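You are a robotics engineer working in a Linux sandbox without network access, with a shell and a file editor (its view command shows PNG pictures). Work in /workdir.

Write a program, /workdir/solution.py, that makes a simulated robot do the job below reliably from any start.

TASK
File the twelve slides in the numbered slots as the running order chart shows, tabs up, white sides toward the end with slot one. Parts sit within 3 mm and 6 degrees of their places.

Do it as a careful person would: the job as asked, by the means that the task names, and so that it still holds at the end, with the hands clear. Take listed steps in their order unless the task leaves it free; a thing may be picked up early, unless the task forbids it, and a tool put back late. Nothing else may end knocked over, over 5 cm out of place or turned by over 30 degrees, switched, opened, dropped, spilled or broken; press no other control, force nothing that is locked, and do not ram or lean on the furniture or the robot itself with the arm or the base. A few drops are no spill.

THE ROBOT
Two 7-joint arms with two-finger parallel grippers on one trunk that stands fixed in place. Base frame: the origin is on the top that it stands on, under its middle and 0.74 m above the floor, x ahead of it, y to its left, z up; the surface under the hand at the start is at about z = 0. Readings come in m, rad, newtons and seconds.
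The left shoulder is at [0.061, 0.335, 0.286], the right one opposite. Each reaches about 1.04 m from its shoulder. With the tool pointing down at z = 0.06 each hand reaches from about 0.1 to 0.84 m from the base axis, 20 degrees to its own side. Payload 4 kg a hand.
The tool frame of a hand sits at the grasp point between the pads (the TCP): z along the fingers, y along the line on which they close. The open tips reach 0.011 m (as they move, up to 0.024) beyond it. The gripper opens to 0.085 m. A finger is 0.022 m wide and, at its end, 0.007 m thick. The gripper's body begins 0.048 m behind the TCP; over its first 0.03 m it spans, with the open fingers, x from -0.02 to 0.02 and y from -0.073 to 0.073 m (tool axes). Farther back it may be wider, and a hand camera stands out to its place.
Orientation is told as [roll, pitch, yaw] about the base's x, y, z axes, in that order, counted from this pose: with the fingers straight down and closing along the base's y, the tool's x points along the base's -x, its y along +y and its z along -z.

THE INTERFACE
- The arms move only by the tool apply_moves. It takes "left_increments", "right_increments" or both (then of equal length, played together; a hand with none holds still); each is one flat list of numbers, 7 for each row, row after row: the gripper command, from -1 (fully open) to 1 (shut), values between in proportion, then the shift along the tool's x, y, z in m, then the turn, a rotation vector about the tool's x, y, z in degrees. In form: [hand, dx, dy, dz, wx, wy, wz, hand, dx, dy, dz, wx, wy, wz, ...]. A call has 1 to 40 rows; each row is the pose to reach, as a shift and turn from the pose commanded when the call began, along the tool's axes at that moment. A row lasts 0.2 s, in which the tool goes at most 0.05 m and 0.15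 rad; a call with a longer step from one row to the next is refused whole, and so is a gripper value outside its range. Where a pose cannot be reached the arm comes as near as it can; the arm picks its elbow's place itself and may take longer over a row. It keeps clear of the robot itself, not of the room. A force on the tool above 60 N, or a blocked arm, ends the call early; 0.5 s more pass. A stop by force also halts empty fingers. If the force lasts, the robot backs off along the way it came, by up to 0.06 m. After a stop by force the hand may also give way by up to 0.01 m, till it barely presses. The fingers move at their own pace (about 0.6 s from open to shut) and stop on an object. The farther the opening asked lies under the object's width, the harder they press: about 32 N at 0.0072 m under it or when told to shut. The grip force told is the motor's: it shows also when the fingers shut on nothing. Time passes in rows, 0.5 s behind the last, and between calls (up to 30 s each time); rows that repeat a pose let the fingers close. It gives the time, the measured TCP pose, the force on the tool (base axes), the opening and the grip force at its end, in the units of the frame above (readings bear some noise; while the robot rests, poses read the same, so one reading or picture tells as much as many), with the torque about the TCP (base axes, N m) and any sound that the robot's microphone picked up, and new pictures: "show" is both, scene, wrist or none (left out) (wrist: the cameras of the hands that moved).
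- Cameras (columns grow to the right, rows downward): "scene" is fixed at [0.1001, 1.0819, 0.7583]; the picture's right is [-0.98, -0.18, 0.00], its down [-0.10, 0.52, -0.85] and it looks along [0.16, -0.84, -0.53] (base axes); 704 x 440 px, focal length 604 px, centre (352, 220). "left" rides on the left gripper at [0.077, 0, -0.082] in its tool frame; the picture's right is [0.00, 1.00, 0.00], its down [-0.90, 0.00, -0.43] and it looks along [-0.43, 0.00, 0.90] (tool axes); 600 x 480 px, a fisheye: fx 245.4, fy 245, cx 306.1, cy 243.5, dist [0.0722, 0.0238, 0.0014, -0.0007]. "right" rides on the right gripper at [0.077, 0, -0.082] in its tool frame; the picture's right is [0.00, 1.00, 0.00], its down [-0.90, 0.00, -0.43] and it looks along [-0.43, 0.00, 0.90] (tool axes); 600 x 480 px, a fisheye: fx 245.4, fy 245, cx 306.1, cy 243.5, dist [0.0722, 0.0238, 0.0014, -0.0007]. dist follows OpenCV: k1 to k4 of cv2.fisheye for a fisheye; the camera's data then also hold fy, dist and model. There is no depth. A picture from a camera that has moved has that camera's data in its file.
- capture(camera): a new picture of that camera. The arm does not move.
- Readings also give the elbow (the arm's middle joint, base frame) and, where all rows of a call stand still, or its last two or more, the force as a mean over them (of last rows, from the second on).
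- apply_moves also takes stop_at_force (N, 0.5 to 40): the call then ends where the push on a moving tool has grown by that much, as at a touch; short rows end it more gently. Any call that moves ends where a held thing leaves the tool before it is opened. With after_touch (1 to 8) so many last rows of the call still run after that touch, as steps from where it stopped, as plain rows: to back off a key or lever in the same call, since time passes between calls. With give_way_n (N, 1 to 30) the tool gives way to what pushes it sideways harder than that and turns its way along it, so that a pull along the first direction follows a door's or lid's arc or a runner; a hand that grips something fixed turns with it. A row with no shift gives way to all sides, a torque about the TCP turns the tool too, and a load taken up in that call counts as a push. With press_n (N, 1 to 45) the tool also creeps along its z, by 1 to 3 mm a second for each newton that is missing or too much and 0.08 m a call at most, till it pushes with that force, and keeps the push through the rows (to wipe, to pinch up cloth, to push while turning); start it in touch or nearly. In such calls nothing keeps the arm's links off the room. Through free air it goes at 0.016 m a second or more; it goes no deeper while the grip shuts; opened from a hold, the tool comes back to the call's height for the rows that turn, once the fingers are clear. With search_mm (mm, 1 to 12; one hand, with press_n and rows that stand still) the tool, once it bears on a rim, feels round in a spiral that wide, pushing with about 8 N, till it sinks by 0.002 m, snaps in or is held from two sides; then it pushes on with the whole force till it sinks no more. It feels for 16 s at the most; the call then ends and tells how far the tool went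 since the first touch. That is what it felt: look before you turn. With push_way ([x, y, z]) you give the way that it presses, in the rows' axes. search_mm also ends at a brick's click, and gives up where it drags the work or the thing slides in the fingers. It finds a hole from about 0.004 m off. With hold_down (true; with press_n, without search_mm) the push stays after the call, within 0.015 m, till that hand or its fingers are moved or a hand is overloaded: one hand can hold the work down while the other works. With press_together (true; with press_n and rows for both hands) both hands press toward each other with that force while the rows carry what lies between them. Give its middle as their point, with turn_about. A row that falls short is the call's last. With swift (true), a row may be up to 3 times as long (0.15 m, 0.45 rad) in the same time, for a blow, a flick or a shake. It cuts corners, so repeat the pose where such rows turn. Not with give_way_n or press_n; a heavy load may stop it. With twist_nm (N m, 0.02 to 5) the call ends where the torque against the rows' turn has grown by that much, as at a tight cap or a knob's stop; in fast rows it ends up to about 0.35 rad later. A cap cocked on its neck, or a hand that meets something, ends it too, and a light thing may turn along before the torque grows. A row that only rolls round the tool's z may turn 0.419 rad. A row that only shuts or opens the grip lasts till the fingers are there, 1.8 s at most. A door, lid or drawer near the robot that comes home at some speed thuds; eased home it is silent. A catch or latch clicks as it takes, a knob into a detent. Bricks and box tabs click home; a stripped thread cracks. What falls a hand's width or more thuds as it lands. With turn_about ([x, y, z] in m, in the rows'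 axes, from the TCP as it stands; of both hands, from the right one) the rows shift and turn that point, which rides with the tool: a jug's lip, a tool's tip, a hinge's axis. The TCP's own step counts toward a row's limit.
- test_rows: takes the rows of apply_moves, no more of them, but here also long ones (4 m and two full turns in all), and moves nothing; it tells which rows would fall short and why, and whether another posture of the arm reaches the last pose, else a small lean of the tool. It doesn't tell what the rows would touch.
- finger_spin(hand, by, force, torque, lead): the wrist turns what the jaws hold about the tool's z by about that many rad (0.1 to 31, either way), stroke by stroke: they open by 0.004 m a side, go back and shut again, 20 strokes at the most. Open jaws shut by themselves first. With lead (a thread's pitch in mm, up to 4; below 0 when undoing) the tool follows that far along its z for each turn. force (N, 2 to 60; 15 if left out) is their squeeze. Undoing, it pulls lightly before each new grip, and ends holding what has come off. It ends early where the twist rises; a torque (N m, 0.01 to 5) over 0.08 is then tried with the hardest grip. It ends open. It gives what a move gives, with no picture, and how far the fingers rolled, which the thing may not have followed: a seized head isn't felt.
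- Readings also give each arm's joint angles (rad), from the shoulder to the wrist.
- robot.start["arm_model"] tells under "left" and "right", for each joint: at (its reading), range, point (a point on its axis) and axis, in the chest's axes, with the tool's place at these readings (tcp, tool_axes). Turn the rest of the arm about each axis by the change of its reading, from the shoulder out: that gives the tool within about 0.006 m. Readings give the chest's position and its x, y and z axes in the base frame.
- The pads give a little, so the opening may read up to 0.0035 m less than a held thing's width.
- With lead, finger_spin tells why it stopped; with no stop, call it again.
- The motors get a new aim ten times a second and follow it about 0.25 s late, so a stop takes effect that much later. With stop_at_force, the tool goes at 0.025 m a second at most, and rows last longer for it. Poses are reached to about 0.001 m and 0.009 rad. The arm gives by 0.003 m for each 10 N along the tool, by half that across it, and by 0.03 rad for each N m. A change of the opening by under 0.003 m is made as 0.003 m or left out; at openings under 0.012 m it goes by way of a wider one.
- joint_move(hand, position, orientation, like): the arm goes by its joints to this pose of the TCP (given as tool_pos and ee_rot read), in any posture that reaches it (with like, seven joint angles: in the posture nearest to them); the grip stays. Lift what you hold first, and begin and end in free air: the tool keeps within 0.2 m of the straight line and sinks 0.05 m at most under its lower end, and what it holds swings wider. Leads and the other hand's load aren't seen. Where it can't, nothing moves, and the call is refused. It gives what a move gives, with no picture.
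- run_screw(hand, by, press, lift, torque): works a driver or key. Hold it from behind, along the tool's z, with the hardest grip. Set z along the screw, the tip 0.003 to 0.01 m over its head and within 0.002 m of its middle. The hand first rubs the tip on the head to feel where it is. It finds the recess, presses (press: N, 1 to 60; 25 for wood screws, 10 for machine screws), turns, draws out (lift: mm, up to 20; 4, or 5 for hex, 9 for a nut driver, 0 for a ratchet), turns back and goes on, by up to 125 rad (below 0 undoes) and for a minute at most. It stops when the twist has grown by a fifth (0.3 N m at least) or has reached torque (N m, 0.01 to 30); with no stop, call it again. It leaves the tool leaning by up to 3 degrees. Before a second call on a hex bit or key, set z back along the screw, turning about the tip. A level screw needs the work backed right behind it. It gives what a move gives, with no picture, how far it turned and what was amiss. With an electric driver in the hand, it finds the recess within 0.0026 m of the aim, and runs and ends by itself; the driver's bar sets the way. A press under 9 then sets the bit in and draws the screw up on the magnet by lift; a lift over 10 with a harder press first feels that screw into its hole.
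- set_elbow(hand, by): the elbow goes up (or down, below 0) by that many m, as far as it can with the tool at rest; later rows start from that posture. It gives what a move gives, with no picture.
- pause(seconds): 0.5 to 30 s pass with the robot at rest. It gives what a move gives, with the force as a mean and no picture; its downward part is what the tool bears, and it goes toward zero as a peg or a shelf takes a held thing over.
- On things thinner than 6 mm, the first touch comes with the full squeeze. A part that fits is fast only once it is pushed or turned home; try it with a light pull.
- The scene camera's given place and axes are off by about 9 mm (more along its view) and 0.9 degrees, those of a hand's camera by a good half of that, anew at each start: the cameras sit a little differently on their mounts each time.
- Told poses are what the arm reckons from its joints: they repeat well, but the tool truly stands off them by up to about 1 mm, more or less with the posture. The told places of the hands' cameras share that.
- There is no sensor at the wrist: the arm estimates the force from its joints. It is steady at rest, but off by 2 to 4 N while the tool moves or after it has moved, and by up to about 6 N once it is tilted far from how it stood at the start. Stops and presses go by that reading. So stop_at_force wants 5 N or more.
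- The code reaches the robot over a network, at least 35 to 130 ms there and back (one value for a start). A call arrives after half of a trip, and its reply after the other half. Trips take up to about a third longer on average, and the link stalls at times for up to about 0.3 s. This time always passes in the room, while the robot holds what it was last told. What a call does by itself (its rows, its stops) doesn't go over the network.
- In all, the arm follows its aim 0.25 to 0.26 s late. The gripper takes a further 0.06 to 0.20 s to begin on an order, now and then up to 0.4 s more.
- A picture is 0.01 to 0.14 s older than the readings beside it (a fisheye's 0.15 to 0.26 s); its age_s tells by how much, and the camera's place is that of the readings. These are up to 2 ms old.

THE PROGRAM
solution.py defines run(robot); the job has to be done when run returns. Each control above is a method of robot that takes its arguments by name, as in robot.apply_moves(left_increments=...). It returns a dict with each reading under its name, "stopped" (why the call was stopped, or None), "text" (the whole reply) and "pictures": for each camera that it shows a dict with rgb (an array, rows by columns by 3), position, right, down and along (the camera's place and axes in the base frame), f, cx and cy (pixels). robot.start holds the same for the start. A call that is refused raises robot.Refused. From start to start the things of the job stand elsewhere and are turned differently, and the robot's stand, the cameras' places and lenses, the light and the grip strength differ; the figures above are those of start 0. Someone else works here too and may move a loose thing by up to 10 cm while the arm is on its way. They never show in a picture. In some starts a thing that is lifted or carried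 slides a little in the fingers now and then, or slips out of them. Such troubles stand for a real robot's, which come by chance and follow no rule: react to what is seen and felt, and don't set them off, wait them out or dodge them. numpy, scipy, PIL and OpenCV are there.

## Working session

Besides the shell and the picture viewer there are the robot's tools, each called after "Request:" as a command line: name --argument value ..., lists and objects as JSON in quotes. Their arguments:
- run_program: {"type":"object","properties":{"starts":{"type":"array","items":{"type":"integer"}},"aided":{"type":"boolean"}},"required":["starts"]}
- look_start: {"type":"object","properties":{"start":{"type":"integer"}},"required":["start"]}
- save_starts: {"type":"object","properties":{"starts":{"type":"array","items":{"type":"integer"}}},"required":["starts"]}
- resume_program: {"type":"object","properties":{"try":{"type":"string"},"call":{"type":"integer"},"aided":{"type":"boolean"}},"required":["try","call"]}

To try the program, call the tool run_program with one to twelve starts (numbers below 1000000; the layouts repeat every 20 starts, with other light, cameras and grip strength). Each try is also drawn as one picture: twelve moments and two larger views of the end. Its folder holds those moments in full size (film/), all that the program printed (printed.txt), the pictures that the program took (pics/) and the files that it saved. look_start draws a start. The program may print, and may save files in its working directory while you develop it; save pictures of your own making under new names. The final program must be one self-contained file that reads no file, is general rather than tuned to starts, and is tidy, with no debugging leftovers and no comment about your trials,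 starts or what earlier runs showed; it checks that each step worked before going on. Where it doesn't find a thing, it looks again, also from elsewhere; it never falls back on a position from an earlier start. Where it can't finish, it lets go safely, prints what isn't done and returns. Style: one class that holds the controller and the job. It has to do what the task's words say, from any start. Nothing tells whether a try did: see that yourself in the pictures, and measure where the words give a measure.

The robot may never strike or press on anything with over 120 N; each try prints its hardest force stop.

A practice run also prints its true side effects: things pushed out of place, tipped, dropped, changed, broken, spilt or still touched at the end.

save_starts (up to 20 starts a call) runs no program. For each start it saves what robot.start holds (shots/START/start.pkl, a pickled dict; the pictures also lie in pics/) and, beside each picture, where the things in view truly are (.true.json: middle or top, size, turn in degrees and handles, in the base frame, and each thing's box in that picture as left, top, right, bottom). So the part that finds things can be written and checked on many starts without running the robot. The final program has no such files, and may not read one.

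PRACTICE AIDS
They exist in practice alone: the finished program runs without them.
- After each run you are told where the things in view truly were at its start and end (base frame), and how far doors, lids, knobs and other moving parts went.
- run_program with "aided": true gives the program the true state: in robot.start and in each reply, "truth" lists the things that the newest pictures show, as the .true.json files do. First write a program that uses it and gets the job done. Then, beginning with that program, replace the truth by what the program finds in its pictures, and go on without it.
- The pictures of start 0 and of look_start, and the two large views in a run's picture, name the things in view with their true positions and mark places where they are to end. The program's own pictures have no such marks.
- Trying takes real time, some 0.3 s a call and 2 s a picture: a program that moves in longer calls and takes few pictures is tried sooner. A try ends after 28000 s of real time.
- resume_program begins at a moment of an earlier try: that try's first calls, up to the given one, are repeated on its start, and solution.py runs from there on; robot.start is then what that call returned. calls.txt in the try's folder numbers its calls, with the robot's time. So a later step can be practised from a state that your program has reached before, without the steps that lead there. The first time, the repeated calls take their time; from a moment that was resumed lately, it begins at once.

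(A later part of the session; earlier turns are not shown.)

```bash
cd /workdir/dev && sed -n 1,290p p3_job.py
```

```text
    def study_slides(self, hand, rack, views):
        """Note the appearance of each slide in a rack, and which way its white side faces."""
        def sights_of(slide):
            paper = apply(rack.pose, [mark[:3] for mark in RACK.marks if mark[4] > 0])
            sights = [slide_appearance(view, self.blockers(view, without=slide), self.place(slide), paper)
                      for view in views]
            return sorted(filter(None, sights), key=lambda seen: seen.size)

        for slide in rack.content.values():
            for offset in ([0.09, 0, 0.16], [0.12, 0, 0.2], [-0.1, 0, 0.16]):
                if any(seen.size > 22 for seen in sights_of(slide)):
                    break
                view = self.view_of(hand, self.place(slide)[:3, 3], rack.pose[:3, :3] @ offset,
                                    heading(rack.pose) + np.pi)
                if view and self.confirm(view, rack):
                    views.append(view)
            sights = sights_of(slide)
            if not sights:
                raise RuntimeError("a slide in a rack could not be seen")
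            frames = {-1: 0.6, 1: 0.35} | {seen.side: seen.frame for seen in sights if seen.size > 15}
            slide.appearance, self.white[hand] = blend(sights), sights[-1].white
            slide.facing = turn(Z, np.pi * (frames[1] > frames[-1]))

    def read_chart(self):
        """The appearance of the chart's pictures in the running order."""
        sights = [[] for _ in CELLS]
        by_column = sorted(range(len(CELLS)), key=lambda k: CELLS[k][1])
        for attempt, k in product(range(4), by_column):
            if sights[k]:
                continue
            target = apply(self.chart.pose @ BOARD, CELLS[k] * [0, 0.6, 0.85])
            hand = self.nearest_hands(target)[attempt // 3]
            self.call_up(hand)
            view = self.view_of(hand, target, self.chart.pose[:3, :3] @ [-0.16, 0, 0.2 + 0.03 * attempt],
                                heading(self.chart.pose) + self.arms[hand].side * rad(90))
            if view and self.confirm(view, self.chart):
                for seen, cell in zip(sights, CELLS):
                    seen += filter(None, [cell_appearance(view, [], self.chart.pose, cell)])
        if not all(sights):
            raise RuntimeError("the chart could not be read")
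        return [blend(seen) for seen in sights]

    def survey(self):
        """Find the things, calibrate both cameras, and give each slide its number from the chart."""
        self.find_everything()
        self.racks.sort(key=lambda rack: -rack.pose[1, 3])
        for hand, rack in zip(HANDS, self.racks):
            self.call_up(hand)
            self.study_slides(hand, rack, self.study_rack(hand, rack))
        cells = self.read_chart()
        slides = [slide for rack in self.racks for slide in rack.content.values()]
        costs = np.array([[unlikeness(slide.appearance, cell) for slide in slides] for cell in cells])
        self.slides = [slides[k] for k in linear_sum_assignment(costs)[1]]
        for number, slide in enumerate(self.slides):
            slide.number, slide.face, slide.lies, slide.attempts = number, paint_face(cells[number]), None, []

    # ------------------------------------------------------------ slides and slots

    @staticmethod
    def place(spot):
        """The pose of a slide in its slot."""
        return spot.holder.pose @ spot.holder.model.slots[spot.slot] @ spot.facing

    def home(self, slide):
        return Record(holder=self.file, slot=slide.number, facing=np.eye(4))

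    def filed(self, slide):
        return slide.holder is self.file and slide.slot == slide.number and slide.facing[0, 0] > 0

    def free_spots(self, file_slots):
        """The empty ones of the file's given slots and of the racks' slots, for a slide facing either way."""
        slots = list(product([self.file], file_slots)) + list(product(self.racks, range(len(RACK.slots))))
        return [Record(holder=holder, slot=slot, facing=turn(Z, spin))
                for spin in (0, np.pi) for holder, slot in slots if slot not in holder.content]

    def destinations(self, slide):
        """Where a slide may go: its own slot, else a free one from which it can be taken on."""
        yield self.home(slide)
        for spot in self.free_spots((15, 13)):
            if self.grasps(slide, spot, self.home(slide)):
                yield spot

    @staticmethod
    def tried(slide, pose, within=0.02):
        """How many of the noted attempts with a slide were at about this pose."""
        return sum(norm(step_between(pose, earlier)) < within for earlier in slide.attempts)

    @staticmethod
    def note_put(slide, spot, lean=0.0):
        slide.holder, slide.slot, slide.facing, slide.lean = spot.holder, spot.slot, spot.facing, lean
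        spot.holder.content[spot.slot] = slide

    def note_loose(self, slide, pose):
        """Note that a slide is neither in a slot nor held, and was last at about this pose."""
        if slide.holder:
            del slide.holder.content[slide.slot]
        self.held, slide.holder, slide.lies = None, None, pose

    def track(self, view, thing):
        """Update a thing's place from a view; false if it doesn't show there.

        A few edges do to show that the thing is still there, but it takes more to move it.
        """
        unmoved = False
        for ranges in (STILL, CLOSE, LOOSE):
            fit = self.fit(view, thing, ranges)
            near = norm(fit.pose[:2, 3] - thing.pose[:2, 3]) < 0.002
            if fit.share > 0.85 and (near or fit.pinned > 0.75 and len(fit.matches.points) > 35):
                thing.pose = shift(z=fit.pose[2, 3]) @ on_table(fit.pose)
                return True
            unmoved |= near and fit.share > 0.7 and fit.pinned > 0.55
        return unmoved

    def confirm(self, view, thing):
        """Track a thing, or else look for it elsewhere and return false."""
        if self.track(view, thing):
            return True
        print(f"The {thing.model.name} is not where it was; looking for it.")
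        if not self.relocate(thing, view.hand):
            raise RuntimeError(f"the {thing.model.name} could not be found again")
        return False

    def gripping(self):
        return self.held and abs(self.reading[self.held.hand + "_finger_gap"] - self.held.width) < 0.005

    def measure_hold(self, view):
        """Update the slide's pose in the fingers from a view; false if it can't be made out.

        Its picture suggests how far it has slid down, and its edges tell where exactly it is. Until it
        has matched well, it may have been picked up another way up than it seemed.
        """
        def merit(fit):
            return fit.share + resemblance(view, boxes, slide.face, fit.pose)[0][0]

        def fits(pose):
            scores, _ = resemblance(view, boxes, slide.face, pose, np.c_[slips, 0 * slips])
            return [fit_pose(view, SLIDE[shows_white(view, pose)], pose @ shift(z=slip), lambda _: boxes, **IN_HAND)
                    for slip in (0, slips[scores.argmax(), 2])]

        slide, slips = self.held.slide, grid(0, 0, np.arange(-0.016, 0.0045, 0.001))
        boxes = self.blockers(view, without=slide)
        expected, *turned = quarter_turns(view.tool @ self.held.pose)
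        best = max(fits(expected), key=merit)
        self.held.sure |= merit(best) > 1.25
        if not self.held.sure:
            other = max((fit for pose in turned for fit in fits(pose)), key=merit)
            best = other if merit(other) > merit(best) + 0.15 else best
        if merit(best) < 0.9:
            return False
        sight = apply(inv(best.pose), view.camera[:3, 3])
        if abs(sight[0]) > 0.9 * norm(sight):       # face on, a small change of distance can't be told
            best.pose = best.pose @ shift(np.clip(step_between(best.pose, expected)[0], -0.002, 0.002))
        self.held.pose = inv(view.tool) @ best.pose
        return True

    @staticmethod
    def leaning(slide, lean, aside=0.0):
        """The step from a slide's place to its pose when it leans in its slot."""
        return np.array([(SLIDE_HALF - slide.holder.model.depth / 2) * lean, aside, 0, 0, lean, 0])

    def seat(self, slide):
        return self.place(slide) @ nudge(self.leaning(slide, slide.lean))

    def measure_seat(self, view, slide):
        """Whether a view shows the slide in its slot, by its face or else its tab; a good match updates its lean."""
        leans = np.arange(-9, 10) / 9 * slide.holder.model.play
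        steps = np.array([self.leaning(slide, lean, aside) for lean in leans for aside in (-0.001, 0, 0.001)])
        scores, size = resemblance(view, self.blockers(view, without=slide), slide.face, self.place(slide), steps)
        best = np.argmax(scores + 0.1 * (abs(steps[:, 4] - slide.lean) < 0.009))
        if scores[best] > 0.55:
            slide.lean = steps[best, 4]
        return scores.max() > 0.4 or size < 0.08 and shows_tab(view, slide.appearance.tab, self.seat(slide))

    @staticmethod
    def release_height(holder, hold):
        """How far above its seat a slide is let go, so that the fingertips stay off the holder."""
        reach = SLIDE_HALF - apply(inv(hold), FINGERTIPS)[:, 2].min()
        return max(0.0015, reach - holder.model.headroom)

    def can_put(self, hand, slide, hold, spot, margin=0.0):
        """Whether a hand with this hold of the slide fits over the slot."""
        height = self.release_height(spot.holder, hold)
        put = shift(z=height) @ self.place(spot) @ inv(hold)
        return (height < 0.011 and abs(hold[1, 1]) > 0.988 and self.attainable(hand, put, 0.004)
                and self.attainable(hand, shift(z=HOVER) @ put) and self.finger_room(put, slide) > margin)

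    def held_fits(self, spot):
        return self.can_put(self.held.hand, self.held.slide, self.held.pose, spot, -0.0008)

    def grasps(self, slide, source, target):
        """The hands and grasps that can take a slide from one slot to the other, best first."""
        options = []
        for hand, white_side, lean in product(HANDS, (True, False), rad([0, 10, -10, 19, -19, 28, -28])):
            grasp = grasp_on_slide(white_side, lean, min(GRIP_REACH, source.holder.model.headroom))
            if all(self.can_put(hand, slide, inv(grasp), spot) for spot in (source, target)):
                eye = apply(grasp, self.arms[hand].camera[:3, 3])
                cost = abs(lean) / rad(8) + (hand in self.parked) + 0.3 * (not white_side)
                cost += max(0.35 - abs(eye[0]) / norm(eye), 0) / 0.07
                cost += sum(self.strain(hand, self.place(spot) @ grasp) for spot in (source, target))
                cost += 3 * self.tried(slide, self.place(source) @ grasp)
                options.append((cost, hand, grasp))
        return [option[1:] for option in sorted(options, key=lambda option: option[0])]

    # ------------------------------------------------------------ filing

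    def plan(self, slide):
        """A hand and grasp with which the arm follows the whole way to a destination."""
        for spot in self.destinations(slide):
            for hand, grasp in self.grasps(slide, slide, spot):
                self.call_up(hand)
                if self.can_follow(hand, self.place(slide) @ grasp, inv(grasp), self.place(spot) @ grasp):
                    return hand, grasp
        raise RuntimeError(f"no way was found to take slide {slide.number + 1} to its slot")

    def grip(self, hand, slide, pose, width=2 * SLIDE_HALF):
        """Shut the fingers on the slide at this pose; true if they hold it."""
        opening = self.opening[hand]
        self.set_fingers(hand, HOLD_OPENING if width > HOLD_OPENING else 0.0)
        self.note_loose(slide, pose)
        self.held = Record(slide=slide, hand=hand, pose=inv(self.tool(hand)) @ pose, width=width, tries=0, sure=False)
        if not self.gripping():
            self.held = None
            self.set_fingers(hand, opening)
        return self.held is not None

    def fetch(self, slide, hand, grasp):
        """Take a slide out of its slot by its side edges."""
        def aim(height):
            return shift(z=height) @ self.seat(slide) @ grasp

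        depth, self.opening[hand] = slide.holder.model.depth, APPROACH_OPENING
        slide.attempts.append(self.place(slide) @ grasp)
        if not self.travel(hand, aim(HOVER)):
            return
        view = self.look(hand)
        if not self.confirm(view, slide.holder):
            return
        self.measure_seat(view, slide)
        if not self.at(hand, aim(HOVER), 0.004):
            self.slide_to(hand, aim(HOVER))
        if not (self.feel_to(hand, aim(0.035), 0.005) and self.feel_to(hand, aim(0.022))
                and self.feel_to(hand, aim(0))):
            self.note_loose(slide, self.seat(slide))
        elif self.grip(hand, slide, self.seat(slide)):
            self.lift(hand, depth + 0.004, 0.005)
        self.lift(hand, 0.04)
        if self.gripping():
            self.measure_hold(self.look(hand))

    def deliver(self):
        """Put the held slide into the first destination that the arm can reach; failing that, lay it down."""
        hand, hold = self.held.hand, self.held.pose
        self.held.tries += 1
        for spot in self.destinations(self.held.slide) if self.held.tries < 5 else ():
            if self.held_fits(spot) and self.can_follow(hand, self.place(spot) @ inv(hold), hold):
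                return self.insert(spot)
        if not self.lay_down():
            raise RuntimeError(f"slide {self.held.slide.number + 1} could not be taken to any slot")

    def insert(self, spot):
        """Lower the held slide into a slot by sight and feel, and let go once it is well in."""
        def aim(height, aside=0.0):
            return self.place(spot) @ shift(*aside + height * Z) @ inv(self.held.pose)

        def sighted():
            view = self.look(hand)
            return self.gripping() and self.measure_hold(view) and self.held_fits(spot) and view

        hand, depth = self.held.hand, spot.holder.model.depth
        view = self.travel(hand, aim(HOVER)) and sighted()
        if not view or not self.confirm(view, spot.holder):
            return
        self.slide_to(hand, aim(HOVER - 0.004))
        for aside in OFFSETS[:1] + OFFSETS[5 * (self.held.tries - 1):][:5]:
            view = self.feel_to(hand, aim(depth + 0.007)) and sighted()
            if not view:
                break
            if not aside.any() and view.tool[2, 2] < -0.85:     # a leaning hand sees the holder edge on from here
                self.track(view, spot.holder)
            if self.feel_to(hand, aim(depth + 0.003, aside)):
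                self.feel_to(hand, aim(self.release_height(spot.holder, self.held.pose), aside), 0.003)
            if self.gripping() and self.tool(hand)[2, 3] < aim(depth / 2)[2, 3]:
                return self.release(spot)
            self.lift(hand, 0.009, 0.005)
        self.lift(hand, 0.025, 0.005)

    def release(self, spot):
        """Let go of a slide in a slot, rise, and see that it sits there."""
        hand, slide = self.held.hand, self.held.slide
        self.set_fingers(hand, RELEASE_OPENING)
```

```bash
cd /workdir/dev && sed -n 291,570p p3_job.py
```

```text
        self.held = None
        self.note_put(slide, spot)
        self.lift(hand, 0.025, 0.005)
        self.lift(hand, HOVER - 0.025)
        view = self.look(hand)
        self.track(view, spot.holder)
        if not self.measure_seat(view, slide):
            self.note_loose(slide, self.place(slide))

    # ------------------------------------------------------------ fallen slides

    def views_round(self, centre):
        """Views from above a point and then from rings round it, each with the point that it is aimed at."""
        first = self.outward_yaw(self.nearest_hands(centre)[0], centre)
        rings = (0.06, [0]), (0.16, [135, -135, 45, -45]), (0.3, range(-160, 180, 45)), (0.13, [90, 0, -90])
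        for radius, spins in rings:
            for yaw in first + rad(spins):
                aside = min(radius, 0.16)
                target = centre + apply(turn(Z, yaw), [aside - radius, 0, 0])
                hand = self.nearest_hands(target)[0]
                self.call_up(hand)
                self.opening[hand] = FULL_OPENING
                view = self.view_of(hand, target, apply(turn(Z, yaw), [-aside, 0, 0.3 - aside / 2]), yaw)
                if view:
                    yield view, target

    def guess(self, slide, views, target):
        """The poses at which the first of the views may show a lost slide, best first."""
        others = [part for other in self.slides if other.holder for part in carried(self.place(other), [SLIDE_BOX])]
        ruled_out = self.body + carried(self.chart.pose, CHART.solids) + others
        seats = [(self.place(spot), spot.holder.model.perch) for spot in self.free_spots(range(len(FILE.slots)))]
        poses = coarse_faces(views[0], ruled_out, slide.face, target, 0.24, 10)
        poses += slot_guesses(views[0], self.solids(), slide.face, seats, 3)
        return ranked_guesses(views, self.solids(), slide.face, poses)

    def search(self, slide):
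        """Find the pose of a slide that is in no known slot; a doubtful find stands only if no better one turns up."""
        def fresh(guess):
            return sum(norm(guess.pose[:3, 3] - place) < 0.015 for place in inspected) < 2

        views, finds, inspected = [], [], []
        for view, target in self.views_round(slide.lies[:3, 3] * [1, 1, 0]):
            for holder in [] if views else self.holders_near(target):
                if not self.track(view, holder):
                    self.relocate(holder, view.hand)
            views = [view] + views[:3]
            guesses = list(filter(fresh, self.guess(slide, views, target)))
            if guesses and guesses[0].evidence > 1.0:
                inspected.append(guesses[0].pose[:3, 3])
                finds.append(self.inspect(slide, guesses, view))
                if finds[-1].evidence > 1.45:
                    return finds[-1].pose
        finds = [find for find in finds if find.evidence > 1.15]
        if not finds:
            raise RuntimeError(f"slide {slide.number + 1} could not be found")
        return max(finds, key=lambda find: find.evidence - norm(find.pose[:2, 3] - slide.lies[:2, 3])).pose

    def inspect(self, slide, guesses, view):
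        """Look closely from three sides at the best of a view's guesses of a slide's pose, and improve it."""
        centre = guesses[0].pose[:3, 3]
        normal = guesses[0].pose[:3, 0] * (-1 if shows_white(view, guesses[0].pose) else 1)
        hand = self.nearest_hands(centre)[0]
        self.call_up(hand)
        facing = np.arctan2(-normal[1], -normal[0]) if normal[2] < 0.9 else self.outward_yaw(hand, centre)
        squarely = np.clip(np.degrees(np.arcsin(normal[2])), 35, 75)
        views = [view]
        for spin, slope in rad([(35, 55), (0, squarely), (-35, 55)]):
            offset = apply(turn(Z, facing + spin) @ turn(Y, slope), -0.2 * X)
            views += filter(None, [self.view_of(hand, centre, offset, facing + spin)])
        for holder in self.holders_near(centre):
            self.track(views[-1], holder)
        poses = [guess.pose for guess in guesses if norm(guess.pose[:3, 3] - centre) < 0.04]
        boxes = self.solids()
        best, second, third, *_ = ranked_guesses(views, boxes, slide.face, poses[:12] + quarter_turns(poses[0])[1:])
        best = ranked_guesses(views, boxes, slide.face, quarter_turns(best.pose) + [second.pose, third.pose])[0]
        best.evidence += 0.2 * np.mean([shows_tab(view, slide.appearance.tab, best.pose) for view in views])
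        return best

    def holders_near(self, point):
        return [holder for holder in self.racks + [self.file]
                if clearance(point, carried(holder.pose, holder.model.solids)) < 0.06]

    def upright_ways(self, slide):
        """Each hand and upright grasp for a fallen slide, with the slots that it can be put in by them."""
        spots = list(self.destinations(slide))
        ways = [Record(hand=hand, grasp=grasp) for hand, grasp in product(HANDS, LOOSE_GRASPS) if grasp.upright]
        for way in ways:
            way.spots = [spot for spot in spots if self.can_put(way.hand, slide, inv(way.grasp.pose), spot)]
            way.cost = min((self.strain(way.hand, self.place(spot) @ way.grasp.pose) for spot in way.spots), default=0)
        return [way for way in ways if way.spots]

    def picking_cost(self, slide, pose, way, margin=FINGER_MARGIN):
        """How hard it is to pick up a slide at this pose in this way; infinite if it can't be done."""
        pick, width = pose @ way.grasp.pose, way.grasp.width
        if pick[2, 2] > -0.4 or abs(pick[2, 1]) > 0.7 or not self.attainable(way.hand, pick, 0.004):
            return np.inf
        low, room = (self.finger_room(shift(z=height) @ pick, slide, width) for height in (0.003, 0.009))
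        if min(low + FINGER_MARGIN, room) < margin or self.over_clutter(pick):
            return np.inf
        cost = way.cost + way.grasp.cost + self.strain(way.hand, pick) + (max(0.006 - room, 0) - min(low, 0)) / 0.001
        return cost + (0 if way.spots else 4 + 4 * pick[2, 2])

    def recover(self, slide):
        """Find a slide that got away; unless it stands in a slot, pick it up or else draw it into the open."""
        pose = slide.lies = self.search(slide)
        for spot in self.free_spots(range(len(FILE.slots))):
            step = step_between(self.place(spot), pose)
            if norm(step[:3]) < 0.005 and norm(step[3:]) < rad(12):
                return self.note_put(slide, spot, step[4])
        low = pose[2, 3] < 0.006
        if abs(pose[2, 0]) > (0.97 if low else 0.995):      # it lies flat, on the table or on a holder
            level = self.flat(pose[2, 0], np.arctan2(pose[1, 1], pose[0, 1]))
            pose = shift(*pose[:2, 3], SLIDE_FACE if low else pose[2, 3]) @ level
        if not (self.try_grasps(slide, pose, FINGER_MARGIN) or self.drag(slide, pose)
                or self.try_grasps(slide, pose, -FINGER_MARGIN)):
            raise RuntimeError(f"slide {slide.number + 1} has fallen where it can't be picked up")

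    def try_grasps(self, slide, pose, margin):
        """Try the best new way to pick up a fallen slide; false if there is none."""
        ways = self.upright_ways(slide) + [Record(hand=hand, grasp=grasp, spots=[], cost=7)
                                           for hand, grasp in product(HANDS, LOOSE_GRASPS)]
        costs = np.array([self.picking_cost(slide, pose, way, margin) for way in ways])
        for way in [ways[k] for k in costs.argsort()[:30] if costs[k] < np.inf]:
            hand, pick = way.hand, pose @ way.grasp.pose
            if self.tried(slide, pick):
                continue
            self.call_up(hand)
            onward = [self.place(spot) @ way.grasp.pose for spot in way.spots[:3]] or [None]
            if any(self.can_follow(hand, pick, inv(way.grasp.pose), put) for put in onward):
                self.pick_up(slide, hand, pose, way.grasp)
                return True
        return False

    @staticmethod
    def flat(up, yaw):
        """The turn of a slide that lies with its dark side up (above zero) or down, and its y at the yaw."""
        return turn(Z, yaw - np.pi / 2) @ turn(Y, -np.sign(up) * np.pi / 2)

    def pick_up(self, slide, hand, pose, grasp):
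        """Come down square to the closing line, and grip with the fingertips on what is beneath."""
        pick = pose @ grasp.pose
        away = Z - pick[2, 1] * pick[:3, 1]
        self.opening[hand] = grasp.width + 0.01
        if self.travel(hand, shift(*0.045 * away) @ pick) and self.feel_to(hand, shift(*0.012 * away) @ pick, 0.005):
            self.feel_to(hand, shift(*-0.001 * away) @ pick, 0.003)
        if not (self.at(hand, pick, 0.006, 0.05) and self.grip(hand, slide, pose, grasp.width)):
            slide.attempts.append(pick)
        self.lift(hand, 0.04, 0.008)

    def drags(self, slide, pose):
        """Hands, poses of their shut fingertips on a slide, and shifts that draw it into the open; best first."""
        def free(move):
            swept = [apply(pose, SLIDE_OUTLINE) + 0.003 * Z + part * move for part in np.linspace(0, 1, 11)]
            rooms = clearance(np.array(swept), self.solids()).min(1)
            return rooms.min() > min(rooms[0], 0) - 0.001

        lengths = (0.07, 0.03) if pose[2, 3] < 0.005 else (0.03, 0.015)       # what it lies on may come along
        moves = [apply(turn(Z, way), length * X) for way, length in product(rad(np.arange(0, 360, 15)), lengths)]
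        moves = sorted(filter(free, moves), key=lambda move: -clearance(pose[:3, 3] + move, self.bulk()))
        for move, lean, yaw, hand in product(moves[:12], rad([0, 15, -15, 30, -30, 45, -45]),
                                             rad(np.arange(0, 360, 15)), self.nearest_hands(pose[:3, 3])):
            press = turn(Z, yaw) @ turn(Y, lean) @ POINT_DOWN
            press[:3, 3] = pose[:3, 3] + SLIDE_FACE * Z - apply(press, [-np.sign(lean) * PAD_WIDTH / 2, 0, SHUT_TIP])
            if all(self.attainable(hand, along, 0) and self.finger_room(shift(z=0.005) @ along, slide, 0) > 0
                   and not self.over_clutter(along) for along in (shift(*part * move) @ press for part in (0, 0.5, 1))):
                yield hand, press, move

    def drag(self, slide, pose):
        """Press the shut fingertips on a slide and draw it away; false if there is no new way to do that."""
        for _, (hand, press, move) in zip(range(25), self.drags(slide, pose)):
            self.call_up(hand)
            if not self.tried(slide, press) and self.can_follow(hand, press):
                slide.attempts.append(press)
                self.opening[hand] = 0.0
                if self.travel(hand, shift(z=0.03) @ press) and not self.feel_to(hand, shift(z=-0.006) @ press):
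                    start = self.aimed[hand]
                    self.play(hand, self.line(start, shift(*move) @ start, 0.004), press_n=TOUCH_FORCE + 2,
                              push_way=(-start[2, :3]).tolist())
                    slide.lies = shift(*move) @ pose
                self.lift(hand, 0.04, 0.008)
                self.opening[hand] = FULL_OPENING
                for holder in self.holders_near(pose[:3, 3]):
                    self.relocate(holder, hand)
                return True
        return False

    def resting_places(self):
        """Flat poses on the bare table, nearest first, from which the held slide can be set upright."""
        slide = self.held.slide
        ways = [way for way in self.upright_ways(slide) if way.cost + way.grasp.cost < 6]
        points = grid(np.arange(0.1, 0.6, 0.04), np.arange(-0.56, 0.57, 0.04), SLIDE_FACE)
        points = points[(clearance(points, self.bulk()) > 0.06)
                        & (norm(points[:, None] - self.clutter, axis=2).min(1, initial=1) > 0.06)]
        points = points[np.argsort(norm(points - self.tool(self.held.hand)[:3, 3], axis=1))]
        for limit, count in ((3.5, 25), (7, len(points))):
            for point, up, yaw in product(points[:count], (1, -1), rad(np.arange(0, 360, 30))):
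                pose = shift(*point) @ self.flat(up, yaw)
                put = self.laying_pose(pose)
                if put is not None and any(self.picking_cost(slide, pose, way) < limit for way in ways):
                    yield pose, put

    def laying_pose(self, rest):
        """The tool's pose from which the held slide settles or tips over into the flat pose; else None."""
        hand, hold = self.held.hand, self.held.pose
        axis = X if self.held.width == PINCH_WIDTH else Y
        for tilt in rad([0, 30, -30, 55, -55]):
            put = rest @ inv(hold) @ shift(*hold[:3, 3]) @ turn(axis, tilt) @ shift(*-hold[:3, 3])
            parts = np.vstack([FINGERTIPS, apply(hold, SLIDE_CORNERS)])
            put = shift(z=0.0005 - apply(put, parts)[:, 2].min()) @ put
            if put[2, 2] < -0.6 and self.attainable(hand, put) and not self.over_clutter(put):
                return put
        return None

    def lay_down(self):
        """Lay the held slide on the table, turned so that the next grasp can set it upright.

        False if there is no place for that.
        """
        hand, slide = self.held.hand, self.held.slide
        for _, (rest, put) in zip(range(15), self.resting_places()):
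            if not self.tried(slide, rest, 0.1) and self.can_follow(hand, put, self.held.pose):
                slide.attempts.append(rest)
                if self.travel(hand, shift(z=0.025) @ put):
                    self.feel_to(hand, put)
                    self.set_fingers(hand, self.held.width + 0.013)
                    self.note_loose(slide, rest)
                    self.lift(hand, 0.03, 0.01)
                return True
        return False

    def let_go(self):
        """Lay down a slide that is still held, or at least lower it onto what is beneath."""
        if self.gripping():
            self.lay_down()
        if self.gripping():
            hand = self.held.hand
            self.feel_to(hand, shift(z=0.02 - self.tool(hand)[2, 3]) @ self.tool(hand))
            self.set_fingers(hand, self.held.width + 0.013)
            self.lift(hand, 0.08)
        self.held = None

    # ------------------------------------------------------------ the job

    def file_slide(self, slide):
        """Take whichever step the slide's state calls for, until it is seen in its own slot."""
        for _ in range(24):
            if self.held and not self.gripping():
                print(f"Slide {slide.number + 1} slipped out of the fingers; looking for it.")
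                self.note_loose(slide, self.tool(self.held.hand) @ self.held.pose)
            if self.held:
                self.deliver()
            elif slide.holder is None:
                self.recover(slide)
            elif self.filed(slide):
                return
            else:
                self.fetch(slide, *self.plan(slide))
        raise RuntimeError(f"slide {slide.number + 1} would not go into its slot")

    def run(self):
        try:
            self.survey()
            for slide in self.slides:
                self.file_slide(slide)
            print("All twelve slides are filed.")
        except (RuntimeError, self.robot.Refused) as trouble:
            left = [slide.number + 1 for slide in self.slides if not self.filed(slide)]
            print(f"The job is not done: {trouble}. Slides not filed: {left or 'all'}.")
        finally:
            self.let_go()
            for hand in HANDS:
                self.park(hand)


def run(robot):
    SlideFiler(robot).run()
```

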